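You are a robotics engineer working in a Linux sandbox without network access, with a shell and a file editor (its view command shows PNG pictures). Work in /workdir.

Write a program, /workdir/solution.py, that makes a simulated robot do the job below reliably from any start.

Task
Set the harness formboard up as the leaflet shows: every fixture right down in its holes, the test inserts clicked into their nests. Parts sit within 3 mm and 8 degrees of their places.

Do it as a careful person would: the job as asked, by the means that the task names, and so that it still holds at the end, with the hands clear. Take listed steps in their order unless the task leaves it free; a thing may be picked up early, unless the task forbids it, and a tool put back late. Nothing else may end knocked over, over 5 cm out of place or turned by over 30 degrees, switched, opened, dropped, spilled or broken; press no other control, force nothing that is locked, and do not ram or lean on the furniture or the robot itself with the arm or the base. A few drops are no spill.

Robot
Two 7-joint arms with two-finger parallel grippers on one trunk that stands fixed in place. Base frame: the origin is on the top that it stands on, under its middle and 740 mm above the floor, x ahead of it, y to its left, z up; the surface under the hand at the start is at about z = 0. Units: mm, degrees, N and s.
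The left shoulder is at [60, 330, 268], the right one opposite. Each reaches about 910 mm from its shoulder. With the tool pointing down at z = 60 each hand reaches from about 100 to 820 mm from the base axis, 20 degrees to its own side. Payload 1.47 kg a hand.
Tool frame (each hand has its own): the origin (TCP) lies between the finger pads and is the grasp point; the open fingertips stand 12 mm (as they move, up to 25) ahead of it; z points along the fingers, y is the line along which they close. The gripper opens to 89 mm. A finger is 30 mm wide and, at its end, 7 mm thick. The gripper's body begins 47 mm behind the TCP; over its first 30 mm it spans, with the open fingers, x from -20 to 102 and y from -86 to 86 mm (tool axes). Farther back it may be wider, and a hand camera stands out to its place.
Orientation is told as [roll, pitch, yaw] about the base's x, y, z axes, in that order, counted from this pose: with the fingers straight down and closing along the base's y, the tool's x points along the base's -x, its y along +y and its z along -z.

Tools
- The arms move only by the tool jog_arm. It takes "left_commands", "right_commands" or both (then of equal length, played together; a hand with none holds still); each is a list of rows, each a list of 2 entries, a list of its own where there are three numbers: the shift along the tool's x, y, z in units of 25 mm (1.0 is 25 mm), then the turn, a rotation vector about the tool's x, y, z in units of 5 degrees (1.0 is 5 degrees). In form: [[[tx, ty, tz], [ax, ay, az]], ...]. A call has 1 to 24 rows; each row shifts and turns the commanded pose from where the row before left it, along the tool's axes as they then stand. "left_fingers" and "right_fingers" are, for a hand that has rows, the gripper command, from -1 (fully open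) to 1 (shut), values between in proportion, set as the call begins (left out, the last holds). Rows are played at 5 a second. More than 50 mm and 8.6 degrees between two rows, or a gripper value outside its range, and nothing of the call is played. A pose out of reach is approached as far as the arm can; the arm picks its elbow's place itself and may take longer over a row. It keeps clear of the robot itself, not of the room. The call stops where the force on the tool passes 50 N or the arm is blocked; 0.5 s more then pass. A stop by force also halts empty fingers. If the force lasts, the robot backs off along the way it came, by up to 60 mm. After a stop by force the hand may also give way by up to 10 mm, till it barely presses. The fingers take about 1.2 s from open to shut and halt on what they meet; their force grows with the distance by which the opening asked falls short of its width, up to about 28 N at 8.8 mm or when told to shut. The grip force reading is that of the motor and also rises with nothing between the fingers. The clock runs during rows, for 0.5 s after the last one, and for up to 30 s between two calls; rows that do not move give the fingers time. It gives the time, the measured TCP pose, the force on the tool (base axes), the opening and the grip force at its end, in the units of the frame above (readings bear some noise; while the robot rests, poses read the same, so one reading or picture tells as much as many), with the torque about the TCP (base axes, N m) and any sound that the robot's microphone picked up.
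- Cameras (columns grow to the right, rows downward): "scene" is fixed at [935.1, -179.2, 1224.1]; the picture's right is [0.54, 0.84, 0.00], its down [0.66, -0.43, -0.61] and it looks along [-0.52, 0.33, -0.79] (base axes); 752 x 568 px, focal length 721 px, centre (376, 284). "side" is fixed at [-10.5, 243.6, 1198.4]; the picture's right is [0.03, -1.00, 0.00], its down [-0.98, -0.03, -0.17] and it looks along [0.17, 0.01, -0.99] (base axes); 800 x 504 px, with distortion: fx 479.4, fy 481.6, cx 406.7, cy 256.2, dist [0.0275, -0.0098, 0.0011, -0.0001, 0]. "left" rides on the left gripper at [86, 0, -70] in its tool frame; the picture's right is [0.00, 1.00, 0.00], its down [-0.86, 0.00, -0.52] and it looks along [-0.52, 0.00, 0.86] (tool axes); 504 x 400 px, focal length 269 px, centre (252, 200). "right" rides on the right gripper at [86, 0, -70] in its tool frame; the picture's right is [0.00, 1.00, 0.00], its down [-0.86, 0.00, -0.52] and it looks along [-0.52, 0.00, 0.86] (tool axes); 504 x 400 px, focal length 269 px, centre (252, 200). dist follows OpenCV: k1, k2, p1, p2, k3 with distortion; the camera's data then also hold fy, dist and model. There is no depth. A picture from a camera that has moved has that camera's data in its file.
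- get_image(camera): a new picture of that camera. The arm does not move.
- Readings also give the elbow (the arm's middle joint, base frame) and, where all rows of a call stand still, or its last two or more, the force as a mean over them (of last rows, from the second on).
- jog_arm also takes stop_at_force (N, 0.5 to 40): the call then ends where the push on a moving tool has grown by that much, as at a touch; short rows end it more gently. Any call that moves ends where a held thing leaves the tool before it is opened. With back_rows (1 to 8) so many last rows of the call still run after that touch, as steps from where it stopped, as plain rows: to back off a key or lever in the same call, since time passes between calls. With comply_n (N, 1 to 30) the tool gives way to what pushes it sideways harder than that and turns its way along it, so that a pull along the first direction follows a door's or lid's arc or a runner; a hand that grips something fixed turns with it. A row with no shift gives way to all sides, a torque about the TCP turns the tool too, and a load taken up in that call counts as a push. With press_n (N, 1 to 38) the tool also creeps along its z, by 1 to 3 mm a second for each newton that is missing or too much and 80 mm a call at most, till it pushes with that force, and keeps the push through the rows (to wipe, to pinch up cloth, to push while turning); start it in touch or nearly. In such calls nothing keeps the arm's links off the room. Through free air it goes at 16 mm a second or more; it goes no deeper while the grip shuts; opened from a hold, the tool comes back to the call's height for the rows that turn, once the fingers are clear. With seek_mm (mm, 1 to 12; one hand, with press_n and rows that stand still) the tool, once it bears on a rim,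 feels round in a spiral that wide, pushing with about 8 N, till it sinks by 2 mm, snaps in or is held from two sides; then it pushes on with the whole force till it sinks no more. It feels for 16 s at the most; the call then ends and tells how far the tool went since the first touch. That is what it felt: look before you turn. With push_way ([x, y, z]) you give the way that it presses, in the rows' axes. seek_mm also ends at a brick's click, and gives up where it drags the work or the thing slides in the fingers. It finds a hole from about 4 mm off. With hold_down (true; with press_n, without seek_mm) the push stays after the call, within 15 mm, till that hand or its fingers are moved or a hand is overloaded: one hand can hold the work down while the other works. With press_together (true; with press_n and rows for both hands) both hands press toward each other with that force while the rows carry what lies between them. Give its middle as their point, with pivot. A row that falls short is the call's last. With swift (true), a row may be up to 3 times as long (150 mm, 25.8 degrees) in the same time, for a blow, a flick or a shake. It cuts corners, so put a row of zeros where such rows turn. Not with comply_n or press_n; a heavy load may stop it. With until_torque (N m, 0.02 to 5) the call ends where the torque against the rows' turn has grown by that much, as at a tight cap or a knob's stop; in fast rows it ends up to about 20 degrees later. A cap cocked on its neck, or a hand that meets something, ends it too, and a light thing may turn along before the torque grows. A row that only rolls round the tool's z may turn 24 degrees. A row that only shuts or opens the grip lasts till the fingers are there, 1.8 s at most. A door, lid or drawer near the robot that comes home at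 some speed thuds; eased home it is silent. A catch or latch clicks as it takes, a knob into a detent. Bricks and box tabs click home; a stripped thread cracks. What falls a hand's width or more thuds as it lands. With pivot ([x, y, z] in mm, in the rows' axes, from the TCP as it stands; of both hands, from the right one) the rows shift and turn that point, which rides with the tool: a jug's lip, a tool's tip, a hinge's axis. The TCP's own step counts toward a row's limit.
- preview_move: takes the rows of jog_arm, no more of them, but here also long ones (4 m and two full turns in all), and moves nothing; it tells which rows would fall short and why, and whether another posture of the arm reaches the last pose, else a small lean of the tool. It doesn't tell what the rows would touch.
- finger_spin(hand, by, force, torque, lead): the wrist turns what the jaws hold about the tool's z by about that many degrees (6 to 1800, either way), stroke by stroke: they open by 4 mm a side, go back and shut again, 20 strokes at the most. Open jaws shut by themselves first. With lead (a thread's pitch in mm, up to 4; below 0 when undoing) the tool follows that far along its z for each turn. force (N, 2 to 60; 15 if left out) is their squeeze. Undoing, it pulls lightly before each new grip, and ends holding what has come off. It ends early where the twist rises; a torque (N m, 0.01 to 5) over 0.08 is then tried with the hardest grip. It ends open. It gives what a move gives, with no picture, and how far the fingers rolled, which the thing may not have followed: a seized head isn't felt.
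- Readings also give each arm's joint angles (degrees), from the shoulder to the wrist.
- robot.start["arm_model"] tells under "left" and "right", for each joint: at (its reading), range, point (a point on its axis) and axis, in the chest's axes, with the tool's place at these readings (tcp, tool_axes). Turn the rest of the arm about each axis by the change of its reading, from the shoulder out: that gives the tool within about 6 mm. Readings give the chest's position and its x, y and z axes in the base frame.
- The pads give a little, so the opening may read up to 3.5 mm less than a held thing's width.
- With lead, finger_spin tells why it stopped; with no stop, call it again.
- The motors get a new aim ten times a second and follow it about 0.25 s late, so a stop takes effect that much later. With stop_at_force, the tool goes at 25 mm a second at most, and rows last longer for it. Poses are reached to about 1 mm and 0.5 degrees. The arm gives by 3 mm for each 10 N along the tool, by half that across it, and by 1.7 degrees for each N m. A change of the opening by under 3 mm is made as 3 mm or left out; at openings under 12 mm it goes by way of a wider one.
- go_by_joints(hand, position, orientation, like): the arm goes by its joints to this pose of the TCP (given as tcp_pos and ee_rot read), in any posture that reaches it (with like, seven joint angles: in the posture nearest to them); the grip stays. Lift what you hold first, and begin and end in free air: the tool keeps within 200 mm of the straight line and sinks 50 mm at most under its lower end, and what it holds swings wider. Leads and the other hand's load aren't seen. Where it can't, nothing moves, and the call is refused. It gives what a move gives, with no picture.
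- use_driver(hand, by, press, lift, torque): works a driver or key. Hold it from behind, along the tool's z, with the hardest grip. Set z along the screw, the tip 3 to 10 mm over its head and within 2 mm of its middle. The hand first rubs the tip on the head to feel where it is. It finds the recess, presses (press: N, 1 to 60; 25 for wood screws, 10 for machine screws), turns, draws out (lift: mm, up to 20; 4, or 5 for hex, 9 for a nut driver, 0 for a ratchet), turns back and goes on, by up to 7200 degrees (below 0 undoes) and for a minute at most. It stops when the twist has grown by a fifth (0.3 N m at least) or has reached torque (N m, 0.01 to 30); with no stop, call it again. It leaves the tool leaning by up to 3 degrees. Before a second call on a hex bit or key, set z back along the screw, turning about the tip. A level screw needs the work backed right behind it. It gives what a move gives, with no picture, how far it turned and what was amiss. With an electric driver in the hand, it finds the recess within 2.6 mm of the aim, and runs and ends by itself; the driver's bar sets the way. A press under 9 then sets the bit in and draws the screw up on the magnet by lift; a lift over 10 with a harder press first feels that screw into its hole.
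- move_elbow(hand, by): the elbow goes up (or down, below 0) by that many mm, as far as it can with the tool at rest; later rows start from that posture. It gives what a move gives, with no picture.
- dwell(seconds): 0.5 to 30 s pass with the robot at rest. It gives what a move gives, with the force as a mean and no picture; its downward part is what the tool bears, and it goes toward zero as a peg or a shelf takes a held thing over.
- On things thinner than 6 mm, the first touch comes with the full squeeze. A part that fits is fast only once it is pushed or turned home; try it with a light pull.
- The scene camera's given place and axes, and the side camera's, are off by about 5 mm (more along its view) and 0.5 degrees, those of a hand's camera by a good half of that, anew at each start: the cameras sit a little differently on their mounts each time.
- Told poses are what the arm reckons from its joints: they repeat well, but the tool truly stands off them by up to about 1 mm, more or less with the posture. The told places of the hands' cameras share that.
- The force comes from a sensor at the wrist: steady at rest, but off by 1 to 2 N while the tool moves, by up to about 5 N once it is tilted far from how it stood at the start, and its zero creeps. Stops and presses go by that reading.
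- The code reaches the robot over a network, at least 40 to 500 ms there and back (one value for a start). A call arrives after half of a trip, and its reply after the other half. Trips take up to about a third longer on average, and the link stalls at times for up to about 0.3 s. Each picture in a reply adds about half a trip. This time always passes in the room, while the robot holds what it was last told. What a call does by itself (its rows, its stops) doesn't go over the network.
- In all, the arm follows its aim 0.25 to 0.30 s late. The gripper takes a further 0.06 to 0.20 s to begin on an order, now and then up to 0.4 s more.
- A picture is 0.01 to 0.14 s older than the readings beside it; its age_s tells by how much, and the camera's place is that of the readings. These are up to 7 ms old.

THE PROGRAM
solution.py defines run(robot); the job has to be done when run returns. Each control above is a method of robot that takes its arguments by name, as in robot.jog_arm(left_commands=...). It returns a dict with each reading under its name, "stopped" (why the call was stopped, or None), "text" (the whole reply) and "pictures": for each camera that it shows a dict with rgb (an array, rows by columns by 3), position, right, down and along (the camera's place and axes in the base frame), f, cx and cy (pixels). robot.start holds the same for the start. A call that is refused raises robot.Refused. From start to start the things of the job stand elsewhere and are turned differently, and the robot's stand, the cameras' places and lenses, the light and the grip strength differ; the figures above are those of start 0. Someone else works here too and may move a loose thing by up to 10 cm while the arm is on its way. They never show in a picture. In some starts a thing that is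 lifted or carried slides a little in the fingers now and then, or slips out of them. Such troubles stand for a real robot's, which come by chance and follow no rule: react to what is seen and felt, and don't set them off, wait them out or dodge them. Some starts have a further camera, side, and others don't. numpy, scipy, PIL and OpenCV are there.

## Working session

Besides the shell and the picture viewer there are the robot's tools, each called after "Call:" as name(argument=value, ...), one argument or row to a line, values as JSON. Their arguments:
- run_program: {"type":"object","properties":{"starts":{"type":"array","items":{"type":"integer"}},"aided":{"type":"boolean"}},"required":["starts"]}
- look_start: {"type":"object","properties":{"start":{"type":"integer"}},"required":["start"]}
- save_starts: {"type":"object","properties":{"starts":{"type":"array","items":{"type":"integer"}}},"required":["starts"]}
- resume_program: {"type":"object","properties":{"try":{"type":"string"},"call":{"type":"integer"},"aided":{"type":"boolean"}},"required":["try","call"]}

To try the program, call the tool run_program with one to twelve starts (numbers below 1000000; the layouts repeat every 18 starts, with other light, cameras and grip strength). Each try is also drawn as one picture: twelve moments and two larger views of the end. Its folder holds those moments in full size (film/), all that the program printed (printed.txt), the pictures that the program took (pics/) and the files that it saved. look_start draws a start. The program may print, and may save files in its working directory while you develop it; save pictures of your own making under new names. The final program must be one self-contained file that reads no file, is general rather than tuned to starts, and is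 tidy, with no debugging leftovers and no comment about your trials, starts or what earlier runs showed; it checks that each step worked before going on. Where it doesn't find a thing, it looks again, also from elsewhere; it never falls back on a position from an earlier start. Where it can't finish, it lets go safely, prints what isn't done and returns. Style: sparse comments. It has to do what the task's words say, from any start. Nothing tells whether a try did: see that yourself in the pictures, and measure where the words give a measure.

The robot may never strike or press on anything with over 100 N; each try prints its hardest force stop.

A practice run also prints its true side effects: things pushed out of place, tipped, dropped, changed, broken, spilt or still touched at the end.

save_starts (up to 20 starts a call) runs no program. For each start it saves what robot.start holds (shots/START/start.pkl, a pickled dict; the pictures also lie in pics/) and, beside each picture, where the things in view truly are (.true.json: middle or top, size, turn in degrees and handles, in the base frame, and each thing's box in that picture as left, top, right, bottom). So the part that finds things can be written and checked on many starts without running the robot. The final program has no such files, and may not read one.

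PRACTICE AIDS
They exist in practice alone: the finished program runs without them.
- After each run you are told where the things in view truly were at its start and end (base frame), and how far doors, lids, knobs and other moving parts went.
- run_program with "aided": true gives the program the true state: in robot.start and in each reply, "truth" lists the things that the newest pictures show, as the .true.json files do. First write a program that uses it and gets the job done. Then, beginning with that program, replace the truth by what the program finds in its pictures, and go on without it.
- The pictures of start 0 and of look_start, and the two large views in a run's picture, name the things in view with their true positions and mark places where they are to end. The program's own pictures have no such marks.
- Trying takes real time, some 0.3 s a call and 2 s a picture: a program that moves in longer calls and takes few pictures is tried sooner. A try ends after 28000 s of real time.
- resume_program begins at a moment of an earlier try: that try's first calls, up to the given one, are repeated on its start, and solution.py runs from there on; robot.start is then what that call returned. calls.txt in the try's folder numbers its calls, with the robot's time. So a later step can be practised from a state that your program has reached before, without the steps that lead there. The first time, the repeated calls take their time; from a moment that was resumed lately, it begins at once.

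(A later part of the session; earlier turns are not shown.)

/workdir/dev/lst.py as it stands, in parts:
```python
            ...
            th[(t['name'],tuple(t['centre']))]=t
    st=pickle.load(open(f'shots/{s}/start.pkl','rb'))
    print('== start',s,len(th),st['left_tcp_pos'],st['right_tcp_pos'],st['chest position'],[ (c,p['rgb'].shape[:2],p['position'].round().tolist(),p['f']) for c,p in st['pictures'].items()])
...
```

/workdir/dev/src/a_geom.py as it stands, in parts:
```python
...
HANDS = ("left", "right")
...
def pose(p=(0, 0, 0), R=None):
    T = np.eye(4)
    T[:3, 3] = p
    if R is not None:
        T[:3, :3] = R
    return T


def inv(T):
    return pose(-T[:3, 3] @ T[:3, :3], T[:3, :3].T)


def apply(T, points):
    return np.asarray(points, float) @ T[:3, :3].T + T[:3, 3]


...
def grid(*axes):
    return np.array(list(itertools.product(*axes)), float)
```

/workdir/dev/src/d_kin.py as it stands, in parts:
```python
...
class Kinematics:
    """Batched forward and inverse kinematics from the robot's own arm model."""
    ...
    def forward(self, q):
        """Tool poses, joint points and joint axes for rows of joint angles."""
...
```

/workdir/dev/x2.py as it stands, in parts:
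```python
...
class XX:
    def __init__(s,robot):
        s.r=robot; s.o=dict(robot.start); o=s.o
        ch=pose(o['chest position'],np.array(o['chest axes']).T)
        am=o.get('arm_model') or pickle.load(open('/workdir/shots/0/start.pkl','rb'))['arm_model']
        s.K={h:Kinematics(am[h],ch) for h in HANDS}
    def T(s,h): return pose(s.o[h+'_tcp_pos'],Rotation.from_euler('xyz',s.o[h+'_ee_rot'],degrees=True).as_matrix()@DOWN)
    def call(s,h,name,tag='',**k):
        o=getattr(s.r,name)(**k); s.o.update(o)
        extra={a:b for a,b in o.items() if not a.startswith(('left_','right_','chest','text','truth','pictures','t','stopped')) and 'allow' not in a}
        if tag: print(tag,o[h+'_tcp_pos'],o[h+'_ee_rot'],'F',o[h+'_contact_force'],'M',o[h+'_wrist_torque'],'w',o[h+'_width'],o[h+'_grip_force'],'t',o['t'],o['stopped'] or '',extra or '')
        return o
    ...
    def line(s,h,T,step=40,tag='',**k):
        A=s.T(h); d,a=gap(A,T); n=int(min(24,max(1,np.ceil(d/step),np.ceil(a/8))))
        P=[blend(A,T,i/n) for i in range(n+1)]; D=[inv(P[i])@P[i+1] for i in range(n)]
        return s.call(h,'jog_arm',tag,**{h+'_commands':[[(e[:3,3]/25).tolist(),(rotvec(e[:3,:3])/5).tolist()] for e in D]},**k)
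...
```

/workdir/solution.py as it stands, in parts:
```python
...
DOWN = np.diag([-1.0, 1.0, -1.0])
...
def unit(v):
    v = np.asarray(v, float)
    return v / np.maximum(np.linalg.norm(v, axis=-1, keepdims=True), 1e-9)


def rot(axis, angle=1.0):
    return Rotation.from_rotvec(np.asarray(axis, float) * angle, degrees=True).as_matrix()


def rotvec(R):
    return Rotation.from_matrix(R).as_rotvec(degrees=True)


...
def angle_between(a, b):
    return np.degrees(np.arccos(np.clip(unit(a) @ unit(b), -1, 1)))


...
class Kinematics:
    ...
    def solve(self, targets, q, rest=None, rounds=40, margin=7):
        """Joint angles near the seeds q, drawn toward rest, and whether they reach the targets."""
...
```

```bash
cd /workdir; cat > /tmp/carve.py <<'E'
exec(open('dev/src/a_geom.py').read()); exec(open('dev/src/d_kin.py').read())
import pickle
np.set_printoptions(suppress=True,precision=0,linewidth=150)
# link frames: origin joint point j, axes from geometry at zero angles
def frames(K,q):
    a=np.radians(np.array(q)); a0=np.radians(K.at); out=[]
    def chain(a):
        R,p=np.eye(3),np.zeros(3); F=[]
        for j,Kx in enumerate(K.cross):
            pt=R@K.points[j]+p; R=R@(np.eye(3)+np.sin(a[j])*Kx+(1-np.cos(a[j]))*Kx@Kx); p=pt-R@K.points[j]; F.append(pose(p,R))
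        return F
    F=chain(a-a0); F0=chain(-a0)
    return [pose(K.shoulder)]+[f@inv(f0)@pose(K.shoulder) for f,f0 in zip(F,F0)]
res={}
for h in HANDS:
  box=[((-110,110),(-110,110),(-268,-90)),((-90,90),(-130,130),(-130,80)),((-90,90),(-130,130),(-80,260)),((-80,130),(-130,130),(150,370)),((-30,200),(-140,140),(80,370)),((50,210),(-130,130),(-120,150)),((50,290),(-130,130),(-170,40))]
  V=[grid(*[np.arange(a,b,6) for a,b in bx]) for bx in box]; out=[np.zeros(len(v)) for v in V]; cnt=[np.zeros(len(v)) for v in V]
  for s in range(18):
    st=pickle.load(open(f'shots/{s}/start.pkl','rb')); K=Kinematics(st['arm_model'][h],pose(st['chest position'],np.array(st['chest axes']).T))
    F=frames(K,st[h+'_joint angles'])
    if s==0: T,p,a=K.forward(np.zeros(7)); print(h,p[0]-K.shoulder,a[0].round(1).tolist())
    for cam in ('scene','side'):
        c=st['pictures'][cam]; im=c['rgb'].astype(float); m=((im.min(2)>0.72*im.max(2))&(im.max(2)>95))
        for i,v in enumerate(V):
            P=apply(F[i],v)-c['position']; z=P@c['along']; u=(c['f']*(P@c['right'])/z+c['cx']).astype(int); w=(c['f']*(P@c['down'])/z+c['cy']).astype(int)
            ok=(u>=0)&(w>=0)&(u<m.shape[1])&(w<m.shape[0])&(z>0)
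            cnt[i]+=ok; out[i][ok]+=~m[w[ok],u[ok]]
  res[h]=[v[(o<=np.maximum(0.13*c,0))&(c>3)] for v,o,c in zip(V,out,cnt)]
rows=[]
for h in HANDS:
  ims=[]
  for i,v in enumerate(res[h]):
    im=np.zeros((330,500,3),'u1'); z0=box[i][2][1]; x0=box[i][0][0]
    for p in v:
        cv2.circle(im,(int(p[0]-x0),int(z0-p[2])+20),3,(200,200,200),-1); cv2.circle(im,(int(p[1]+370),int(z0-p[2])+20),3,(200,200,200),-1)
    for z in range(-300,400,50): cv2.line(im,(0,z0-z+20),(500,z0-z+20),(0,90,0)); cv2.putText(im,str(z),(235,z0-z+20),0,.4,(0,255,0))
    for x in range(-100,300,50):
        if 0<=x-x0<240: cv2.line(im,(x-x0,0),(x-x0,330),(0,0,120)); cv2.putText(im,str(x),(x-x0,10),0,.4,(0,0,255))
    for y in range(-100,101,50): cv2.line(im,(y+370,0),(y+370,330),(120,0,0)); cv2.putText(im,str(y),(y+370,10),0,.4,(255,99,0))
    ims.append(im)
  rows.append(ims)
a=rows[0]+[rows[1][1],rows[1][2]]
cv2.imwrite('dev/v/a.png',np.vstack([np.hstack(a[i:i+3]) for i in (0,3,6)]))
E
python3 /tmp/carve.py
```

```text
left [[   0.    0.    0.]
 [  -0.    0.    0.]
 [  -0.    0.  293.]
 [  53.   -0.  293.]
 [ -25.   -0.  636.]
 [ -25.   -0.  636.]
 [-101.   -0.  733.]] [[0.0, 0.0, -1.0], [-0.0, 1.0, 0.0], [0.0, -0.0, -1.0], [-0.0, 1.0, 0.0], [0.0, 0.0, -1.0], [-0.0, 1.0, 0.0], [-0.0, 0.0, -1.0]]
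right [[   0.    0.    0.]
 [   0.    0.    0.]
 [   0.   -0.  293.]
 [  52.    0.  293.]
 [ -25.   -0.  636.]
 [ -25.   -0.  636.]
 [-101.    0.  733.]] [[0.0, 0.0, 1.0], [0.0, 1.0, 0.0], [0.0, 0.0, 1.0], [-0.0, 1.0, 0.0], [0.0, 0.0, 1.0], [-0.0, 1.0, 0.0], [-0.0, -0.0, 1.0]]
```

View /workdir/dev/v/a.png

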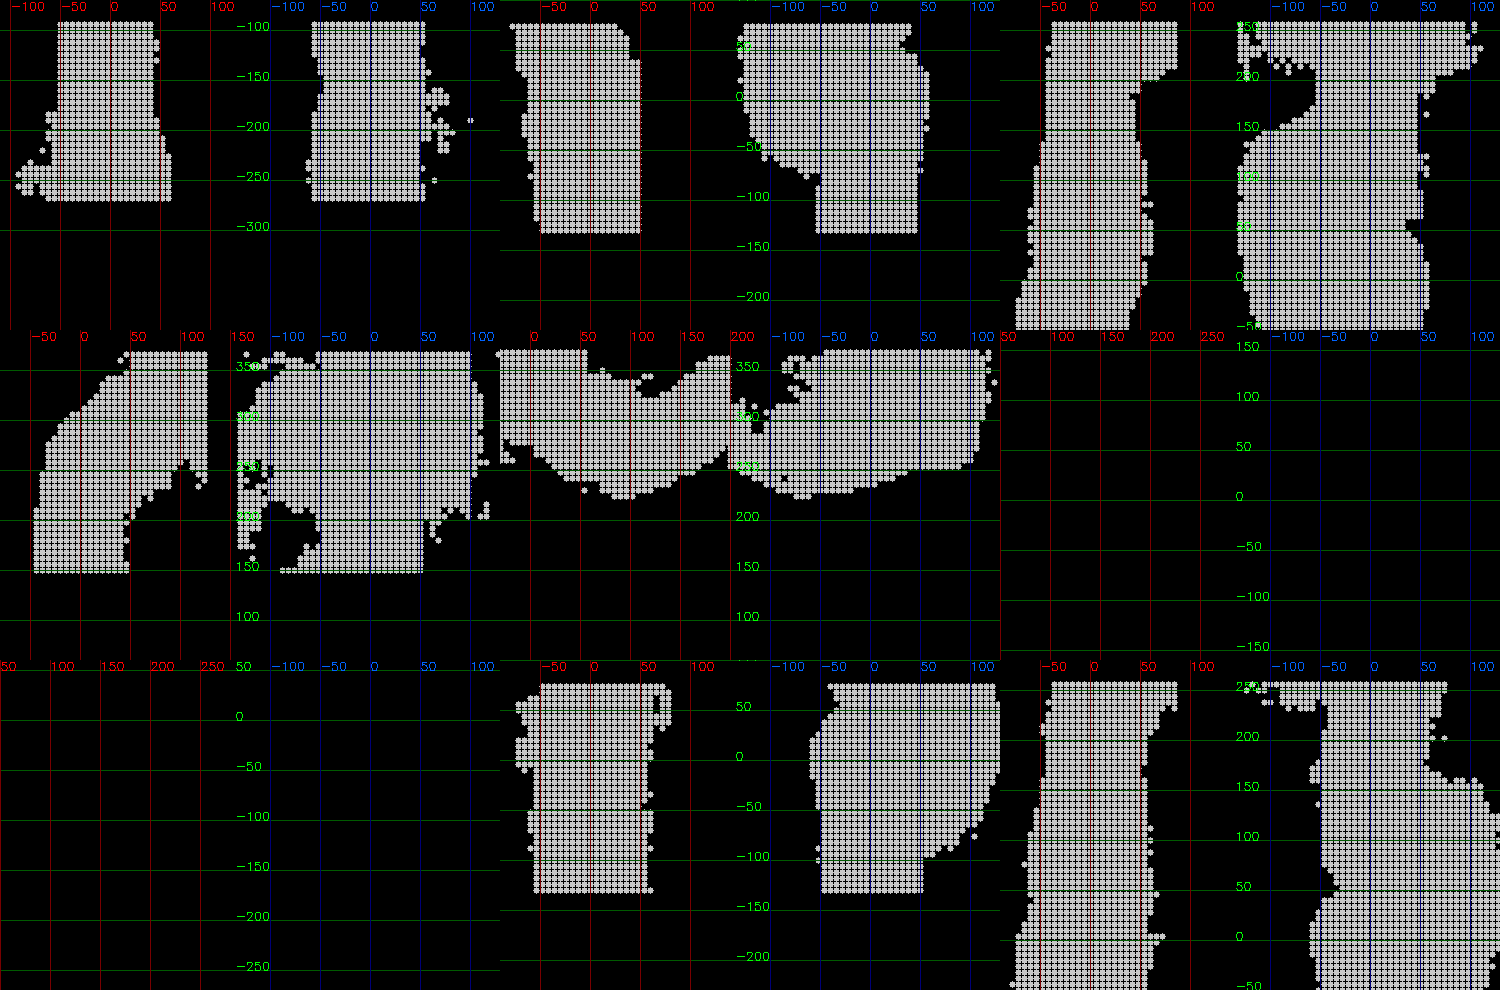

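```bash
cd /workdir; sed -i 's/((-30,200),(-140,140),(80,370)),((50,210),(-130,130),(-120,150)),((50,290),(-130,130),(-170,40))/((-100,130),(-140,140),(220,520)),((-100,130),(-130,130),(420,710)),((-190,50),(-130,130),(530,800))/; s/^a=rows.*/a=rows[0][3:]+rows[1][3:]/; s/np.vstack(\[np.hstack(a\[i:i+3\]) for i in (0,3,6)\])/np.vstack([np.hstack(a[i+1:i+4]) for i in (0,4)])/; s/range(-300,400,50)/range(-300,900,50)/; s/range(-100,300,50)/range(-200,300,50)/' /tmp/carve.py; python3 /tmp/carve.py >/dev/null
```

```text
(no output)
```

View /workdir/dev/v/a.png

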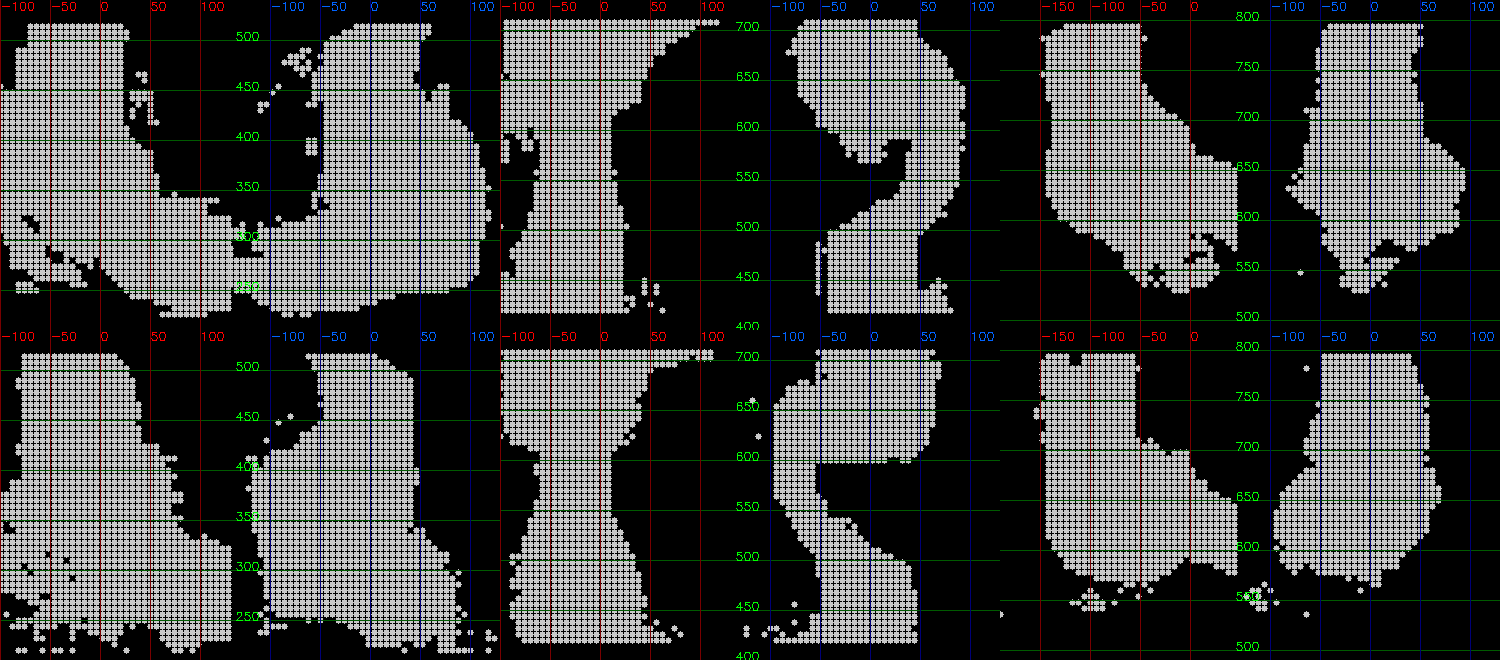

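```bash
cd /workdir
cat > dev/src/b_models.py <<'E'


# ---------------------------------------------------------------- shapes

def block(x, y, z, chamfer=0.0):
    """Corners of a box from its (low, high) ranges; a single number is a half size."""
    box = np.array([(-s, s) if np.isscalar(s) else s for s in (x, y, z)], float)
    inner = box + [chamfer, -chamfer]
    return np.unique(np.vstack([grid(*np.where(np.eye(3)[k, :, None], box, inner)) for k in range(3)]), axis=0)


def ring(r, z, x=0.0, y=0.0, sides=20):
    a = np.arange(sides) * 2 * np.pi / sides
    return np.c_[x + r * np.cos(a), y + r * np.sin(a), np.full(sides, z)]


def lathe(profile, x=0.0, y=0.0, sides=16):
    return np.vstack([ring(r, z, x, y, sides) for r, z in profile])


def frame(x, y, z):
    return np.array([[x[0], y[0], z], [x[1], y[0], z], [x[1], y[1], z], [x[0], y[1], z]], float)


def stripe(a, b, width, z):
    side = unit([a[1] - b[1], b[0] - a[0]]) * width / 2
    return [np.c_[np.array([a, b]) + s * side, [z, z]] for s in (1, -1)]


class Shape:
    """Convex pieces (vertices, paint) and drawn outlines, sampled for matching with pictures."""

    def __init__(self, pieces, marks=(), spots=(), spacing=2.0):
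        planes, self.starts, edges, patches, solids = [], [], [], [], []
        for vertices, paint in pieces:
            hull = ConvexHull(vertices)
            _, first, face = np.unique(hull.equations.round(4) + 0.0, axis=0, return_index=True, return_inverse=True)
            self.starts.append(len(planes))
            face = face.ravel() + len(planes)
            planes += list(hull.equations[first])
            for i, neighbours in enumerate(hull.neighbors):
                for k, j in enumerate(neighbours):
                    if face[i] < face[j]:
                        a, b = vertices[np.delete(hull.simplices[i], k)]
                        bend = angle_between(planes[face[i]][:3], planes[face[j]][:3])
                        edges.append((a, b, face[i], face[j], 0.6 * (bend > 70) + 0.2 * (bend > 40)))
            low, high = vertices.min(0), vertices.max(0)
            middle, half = (low + high) / 2, (high - low) / 2
            solids.append((middle, half, np.hypot(*(vertices - middle)[:, :2].T).max() < 1.02 * half[0]))
            if paint:
                steps = [np.linspace(-0.7, 0.7, int(h / spacing / 2.5)) if h > 5 * spacing / 2 else [0] for h in half]
                patches += [(p, paint) for p in middle + grid(*[s if len(s) > 1 else [0] for s in steps]) * half]
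        self.planes = np.array(planes)
        for line in marks:
            face = int(np.abs(np.c_[line, np.ones(len(line))] @ self.planes.T).max(0).argmin())
            pairs = zip(line, np.roll(line, -1, 0)) if len(line) > 2 else [line]
            edges += [(a, b, face, face, 1.0) for a, b in pairs]
        samples = []
        for a, b, f, g, crease in edges:
            length = np.linalg.norm(b - a)
            n = max(1, round(length / spacing))
            samples += [[*(a + (b - a) * (i + 0.5) / n), *unit(b - a), f, g, crease, length / n / spacing]
                        for i in range(n)]
        samples = np.array(samples)
        self.points, self.tangents, self.faces = samples[:, :3], samples[:, 3:6], samples[:, 6:8].astype(int)
        self.creases, self.lengths = samples[:, 8], samples[:, 9]
        self.patches = {paint: np.array([p for p, c in patches if c == paint]) for _, paint in patches}
        self.spots = spots
        self.solids = solids
        self.vertices = np.vstack([v for v, _ in pieces])
        self.radius = np.linalg.norm(self.vertices, axis=1).max()

    def hides(self, points, eye, shrink=0.15):
        """Which of the points (own frame) this shape hides from the eye."""
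        near = points @ self.planes[:, :3].T + self.planes[:, 3] + shrink
        far = self.planes[:, :3] @ eye + self.planes[:, 3] + shrink
        t = near / np.where(near == far, 1e-9, near - far)
        enter = np.where(near > 0, np.where(far > 0, 9, t), 0)
        leave = np.where((near <= 0) & (far > 0), t, 1)
        return (np.maximum.reduceat(enter, self.starts, 1) < np.minimum.reduceat(leave, self.starts, 1)).any(1)

    def outline(self, eye):
        """Indices and weights of the edge samples that the eye (own frame) sees."""
        front = (self.planes[:, :3] @ eye + self.planes[:, 3] > 0)[self.faces].sum(1)
        weight = np.where(front == 1, 1.0, (front == 2) * self.creases) * self.lengths
        index = np.flatnonzero(weight)
        index = index[~self.hides(self.points[index], eye)]
        return index, weight[index]
E
cat > dev/src/c_vision.py <<'E'


# ---------------------------------------------------------------- pictures

def sample(image, uv):
    uv = np.ascontiguousarray(uv, np.float32)
    return cv2.remap(image, uv, None, cv2.INTER_LINEAR, borderMode=cv2.BORDER_REPLICATE)


class View:
    """A picture with its camera's pose and the shapes that may stand in the way."""

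    def __init__(self, picture, T, blockers=(), slack=0.5):
        self.rgb = np.asarray(picture["rgb"])[..., :3]
        self.T, self.f, self.slack = T, picture["f"], slack
        self.centre = np.array([picture["cx"], picture["cy"]]) - 0.5
        self.size = np.array(self.rgb.shape[1::-1])
        self.blockers = list(blockers)
        self.tone = cv2.GaussianBlur(np.sqrt(self.rgb.astype(np.float32) + 12) * 16, (0, 0), 0.6)

    @property
    def eye(self):
        return self.T[:3, 3]

    def project(self, points):
        local = (points - self.eye) @ self.T[:3, :3]
        return local[..., :2] * (self.f / np.maximum(local[..., 2:], 1.0)) + self.centre

    def shows(self, points, others=(), border=4):
        uv = self.project(points)
        ok = ((uv > border) & (uv < self.size - 1 - border)).all(1)
        for shape, T in [*self.blockers, *others]:
            ray = unit(points[ok] - self.eye)
            near = np.linalg.norm(np.cross(ray, T[:3, 3] - self.eye), axis=1) < shape.radius
            if near.any():
                index, local = np.flatnonzero(ok)[near], inv(T)
                ok[index] = ~shape.hides(apply(local, points[index]), apply(local, self.eye))
        return ok

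    def edges(self, shape, T, others=()):
        """The shape's visible edge samples: own-frame points, pixels, picture normals and weights."""
        index, weight = shape.outline(apply(inv(T), self.eye))
        points = apply(T, shape.points[index])
        ok = self.shows(points, others)
        index, weight, points = index[ok], weight[ok], points[ok]
        uv = self.project(points)
        along = self.project(points + shape.tangents[index] @ T[:3, :3].T) - uv
        scale = np.linalg.norm(along, axis=1)
        weight = weight * np.minimum(1, scale * np.linalg.norm(points - self.eye, axis=1) / self.f)
        return shape.points[index], uv, unit(along)[:, ::-1] * [1, -1], weight

    def snap(self, uv, normals, reach):
        """Offset along each normal to the likeliest picture edge, and that edge's strength (0 to 1)."""
        steps = np.arange(-np.ceil(reach) - 1.5, np.ceil(reach) + 1.6, 0.5)
        line = uv[:, None] + steps[:, None] * normals[:, None]
        side = normals[:, None, ::-1] * [1, -1]
        a, b, c = (sample(self.tone, line + s * side) for s in (-1, 0, 1))
        mean = (a + b + c) / 3
        across = np.linalg.norm(mean[:, 2:] - mean[:, :-2], axis=2)
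        clean = across - 0.5 * np.linalg.norm(a - c, axis=2)[:, 1:-1]
        left, mid, right = across[:, :-2], across[:, 1:-1], across[:, 2:]
        strength = np.clip((clean[:, 1:-1] - 3) / 14, 0, None) * ((mid >= left) & (mid > right))
        best = (np.sqrt(strength) * np.exp(-(steps[2:-2] / reach) ** 2)).argmax(1)
        rows = np.arange(len(uv))
        left, mid, right = left[rows, best], mid[rows, best], right[rows, best]
        fine = np.clip(0.25 * (left - right) / np.minimum(left - 2 * mid + right, -1e-6), -0.25, 0.25)
        return steps[2:-2][best] + fine, np.minimum(strength[rows, best], 1)


def refine(shape, T, views, others=(), prior=None, reaches=(5, 4, 3, 2, 2, 1.5, 1.5)):
    """Fits the pose to picture edges. prior = (pose, axes, six sigmas along and about these axes).

    Returns the pose and the share of its edges that the pictures bear out."""
    home, axes, sigmas = prior or (T, np.eye(3), (8, 8, 8, 15, 15, 15))
    stiff = np.kron(np.eye(2), axes).T / np.array(sigmas, float)[:, None]
    shifts, support = np.zeros((len(views), 2)), 0.0
    for reach in reaches:
        H, g = np.eye(6 + shifts.size) * 0.02, np.zeros(6 + shifts.size)
        H[:6, :6] += stiff.T @ stiff
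        g[:6] = stiff.T @ stiff @ np.r_[home[:3, 3] - T[:3, 3], rotvec(home[:3, :3] @ T[:3, :3].T)]
        found = total = 0.0
        for k, view in enumerate(views):
            points, uv, normals, weight = view.edges(shape, T, others)
            own = slice(6 + 2 * k, 8 + 2 * k)
            loose = (view.slack * view.f / np.linalg.norm(T[:3, 3] - view.eye)) ** 2
            H[own, own] += np.eye(2) / loose
            g[own] -= shifts[k] / loose
            if len(uv) < 3:
                continue
            offset, strength = view.snap(uv + shifts[k], normals, reach)
            world = apply(T, points)
            local = (world - view.eye) @ view.T[:3, :3]
            pull = np.c_[normals, -np.sum(normals * local[:, :2], 1) / local[:, 2]] * view.f / local[:, 2:]
            pull = pull @ view.T[:3, :3].T
            J = np.zeros((len(uv), len(g)))
            J[:, :3], J[:, 3:6], J[:, own] = pull, np.radians(np.cross(world - T[:3, 3], pull)), normals
            w = 2 * weight * strength / (1 + (offset / (0.35 * reach)) ** 2)
            H += J.T @ (J * w[:, None])
            g += J.T @ (w * offset)
            found += np.sum(weight * strength * np.exp(-(offset / 1.2) ** 2))
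            total += weight.sum()
        step = np.linalg.solve(H, g)
        T = pose(T[:3, 3] + step[:3], rot(step[3:6]) @ T[:3, :3])
        shifts += step[6:].reshape(-1, 2)
        support = found / max(total, 12)
    return T, support
E
cat > dev/dl.py <<'E'
import pickle,glob,json,time,sys
for _f in sorted(glob.glob('/workdir/dev/src/[a-y]_*.py')): exec(compile(open(_f).read(),_f,'exec'))
np.set_printoptions(suppress=True,precision=2,linewidth=170)
def told(c): return pose(c['position'],Rotation.from_matrix(np.c_[c['right'],c['down'],c['along']]).as_matrix())
def tool(d,h): return pose(d[h+'_tcp_pos'],Rotation.from_euler('xyz',d[h+'_ee_rot'],degrees=True).as_matrix()@DOWN)
def overlay(view,items,size=140,S=3,centre=None,flip=False):
    c=view.project(items[0][1][:3,3] if centre is None else centre); o=np.round(c-size/2).astype(int)
    im=cv2.warpAffine(view.rgb[...,::-1].copy(),np.array([[S,0,(-o[0]+.5)*S-.5],[0,S,(-o[1]+.5)*S-.5]],float),(int(size*S),int(size*S)),flags=cv2.INTER_CUBIC)
    for sh,T in items:
        for u in view.edges(sh,T)[1]:
            x,y=np.round((u-o+.5)*S-.5).astype(int); cv2.circle(im,(int(x),int(y)),1,(255,0,255),-1)
    return im
def sheet(ims,cols,name='dev/v/a.png'):
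    ims=list(ims)
    while len(ims)%cols: ims.append(np.zeros_like(ims[0]))
    cv2.imwrite('/workdir/'+name,np.vstack([np.hstack(ims[i:i+cols]) for i in range(0,len(ims),cols)]))
E
cat > dev/dims.py <<'E'
exec(open('/workdir/dev/dl.py').read())
CAL={'left':[-6.59,-4.58,-0.44,0.05,-0.18,-0.44],'right':[-0.43,-0.79,1.28,-0.06,0.15,-0.46]}
def V(f,h):
    d=pickle.load(open(f,'rb')); e=np.array(CAL[h]); return View(d['pic'],told(d['pic'])@pose(e[:3],rot(e[3:]).T))
def fork(p,hy,sp):
    z0=-31.5; P=[(block(8,hy,(p['b0'],p['b1']),p['ch']),'c')]
    for s in (-sp,sp):
        P+=[(lathe([(p['pr']-.8,z0),(p['pr'],z0+1.2),(p['pr'],p['b0']+1)],0,s,12),None),(lathe([(p['r'],p['b1']-1),(p['r'],p['c0']+1)],0,s,12),None),
            (lathe([(p['r']+.2,p['c0']),(p['cr'],p['c1']),(p['cr'],p['c2']),(p['tr'],31.5)],0,s,12),'c')]
    return Shape(P,spacing=1)
def post(p):
    return Shape([(lathe([(p['pr']-.8,-29),(p['pr'],-27.8),(p['pr'],p['b0']+1)]),None),(lathe([(p['cr'],p['b0']),(p['cr'],p['b1']-p['ch']),(p['cr']-p['ch'],p['b1'])],sides=20),'c'),(lathe([(p['r'],p['b1']-1),(p['r'],p['c0']),(p['tr'],29)]),'c')],spacing=1)
def sleeve(p):
    return Shape([(lathe([(p['R'],-13),(p['R'],-p['t']),(p['r'],-p['t2'])],sides=24),'c'),(lathe([(p['r'],-12),(p['r'],12)],sides=24),'c'),(lathe([(p['R'],13),(p['R'],p['t']),(p['r'],p['t2'])],sides=24),'c')],[ring(p['b'],13),ring(p['b'],-13)],spacing=1)
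def nest(p):
    return Shape([(block(p['x'],p['y'],(p['b0'],16)),'c'),(lathe([(4,-16),(4,-3)],13.5),None),(lathe([(2.5,-16),(2.5,-3)],-13.5),None)],[frame((p['p0'],p['p1']),(-p['py'],p['py']),16)],spacing=1)
def insert(p):
    return Shape([(block(p['x'],p['y'],(-p['z'],p['s']+2),p['ch']),'c'),(block(p['X'],p['Y'],(p['s'],p['z']),p['c2']),'c')],[frame((-p['ix'],p['ix']),(-p['iy'],p['iy']),p['z'])],spacing=1)
R4='runs/004_start0/'
ins=pose([345,-227,11.],np.c_[Z,np.cross(rot(Z,-102)@X,Z),rot(Z,-102)@X])
fp=dict(b0=-19.5,b1=-7.5,ch=1.2,pr=3,r=2.6,c0=23.5,c1=25.5,c2=29,cr=4.1,tr=2)
J={'orange':(lambda p:fork(p,p['hy'],p['sp']),dict(fp,hy=19,sp=13),[(pose([513,686,31.5],rot(Z,14)),[V(R4+n+'.pkl','left') for n in ('orangeA','orangeB','blueA')])]),
   'blue':(lambda p:fork(p,p['hy'],p['sp']),dict(fp,hy=15,sp=9),[(pose([345,742,31.5],rot(Z,178)),[V(R4+n+'.pkl','left') for n in ('blueA','blueB')])]),
   'post':(post,dict(pr=4,b0=-17,b1=-8,ch=1,cr=9.5,r=5,c0=26,tr=3),[(pose([132,768,29]),[V(R4+'post.pkl','left')])]),
   'sleeve':(sleeve,dict(R=13.2,r=11,t=10.5,t2=9,b=5.3),[(pose([431,-59,13]),[V(R4+'sleeve.pkl','right')]+[V(f'runs/003_start0/{k}.pkl','right') for k in (2,8)]),(pose([252,-152,29]),[V(R4+n+'.pkl','right') for n in ('greenA','nestA')])]),
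   'nest':(nest,dict(x=24,y=20,b0=-4,p0=-6,p1=17,py=14.4),[(pose([300,-75,20],rot(Z,-90)),[V(R4+n+'.pkl','right') for n in ('nestA','nestB','nestC','greenA')]),(pose([132,-127,15],rot(Z,86)@rot(X,-35)),[V(R4+n+'.pkl','right') for n in ('greenA','greenB')])]),
   'insert':(insert,dict(x=10.8,y=13.8,z=15,s=4,ch=1,X=11,Y=14,c2=.5,ix=9.4,iy=12.4),[(ins,[V(f,'right') for f in glob.glob(R4+'ins*.pkl')])])}
ims=[]
for name,(build,p,items) in J.items():
    for it in range(4):
        sh=build(p); items=[(refine(sh,T,vs,prior=(T,np.eye(3),(3,3,.3,1,1,3) if it else (3,3,.5,2,2,3)))[0],vs) for T,vs in items]
        A=[];B=[]
        ds=[]
        for k in p:
            s2=build({**p,k:p[k]+0.01}); ds.append(s2)
        from scipy.spatial import cKDTree
        for T,vs in items:
            for v in vs:
                pts,uv,n,w=v.edges(sh,T)
                if len(uv)<5: continue
                o,s=v.snap(uv,n,2); w=np.sqrt(w*s/(1+(o/.7)**2))
                cols=[]
                for s2 in ds:
                    dd,ii=cKDTree(s2.points).query(pts); cols.append(np.sum((v.project(apply(T,s2.points[ii]))-uv)*n,1)/0.01*(dd<0.03))
                A.append(np.array(cols).T*w[:,None]); B.append(o*w)
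        A=np.vstack(A+[np.eye(len(p))*2]); B=np.r_[np.concatenate(B),np.zeros(len(p))]
        d=np.linalg.lstsq(A,B,rcond=None)[0]; p={k:round(float(p[k]+e),2) for k,e in zip(p,d)}
    sh=build(p); print(name,p)
    for T,vs in items:
        T,s=refine(sh,T,vs); print('   ',T[:3,3],rotvec(T[:3,:3]),round(s,2)); ims+=[overlay(v,[(sh,T)],130,3) for v in vs[:2]]
sheet(ims[:12],4)
for f,h in [(R4+'ins78.pkl','right'),(R4+'nestC.pkl','right'),(R4+'sleeve.pkl','right'),(R4+'post.pkl','left'),(R4+'J1.pkl','left')]:
    d=pickle.load(open(f,'rb')); M=inv(tool(d,h))@told(d['pic']); print(h,M[:3,3],rotvec(M[:3,:3]))
E
python3 dev/dims.py
```

```text
orange {'b0': -18.19, 'b1': -6.31, 'ch': 0.36, 'pr': 2.77, 'r': 2.44, 'c0': 24.18, 'c1': 25.89, 'c2': 30.29, 'cr': 3.86, 'tr': 2.89, 'hy': 18.52, 'sp': 13.03}
    [514.28 686.31  31.7 ] [ 0.1   0.01 14.16] 0.77
blue {'b0': -19.62, 'b1': -5.51, 'ch': 1.46, 'pr': 2.82, 'r': 2.5, 'c0': 23.7, 'c1': 25.62, 'c2': 29.53, 'cr': 3.91, 'tr': 2.09, 'hy': 15.01, 'sp': 9.03}
    [345.85 741.93  32.08] [  0.57  -0.46 177.41] 0.87
post {'pr': 3.07, 'b0': -14.92, 'b1': -6.3, 'ch': -0.14, 'cr': 9.45, 'r': 4.81, 'c0': 26.52, 'tr': 4.04}
    [133.55 765.06  31.8 ] [ 1.51  0.58 -7.74] 0.8
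sleeve {'R': 13.66, 'r': 11.21, 't': 11.26, 't2': 9.6, 'b': 5.3}
    [428.62 -57.66  15.26] [ 0.31  0.56 -9.19] 0.82
    [ 251.78 -152.59   30.96] [-0.04  0.54  0.32] 0.65
nest {'x': 24.01, 'y': 19.95, 'b0': -3.55, 'p0': -6.32, 'p1': 16.65, 'py': 14.65}
    [300.08 -75.69  20.28] [ -0.32  -0.32 -90.41] 0.88
    [ 132.49 -127.72   15.08] [-28.66 -26.54  82.88] 0.93
insert {'x': 9.16, 'y': 14.23, 'z': 15.32, 's': 3.9, 'ch': 0.89, 'X': 9.47, 'Y': 14.2, 'c2': 0.39, 'ix': 9.22, 'iy': 12.79}
    [ 344.98 -227.39   13.43] [ 59.62 -73.76  59.67] 0.8
right [ 86.83   0.57 -70.4 ] [-24.42 -24.39  87.57]
right [ 87.     0.75 -70.81] [-24.44 -24.44  87.51]
right [ 86.8   -0.23 -70.5 ] [-24.36 -24.33  87.58]
left [ 86.    -1.03 -70.33] [-24.4  -24.43  87.59]
left [ 85.42   0.   -70.97] [-24.44 -24.33  87.58]
```

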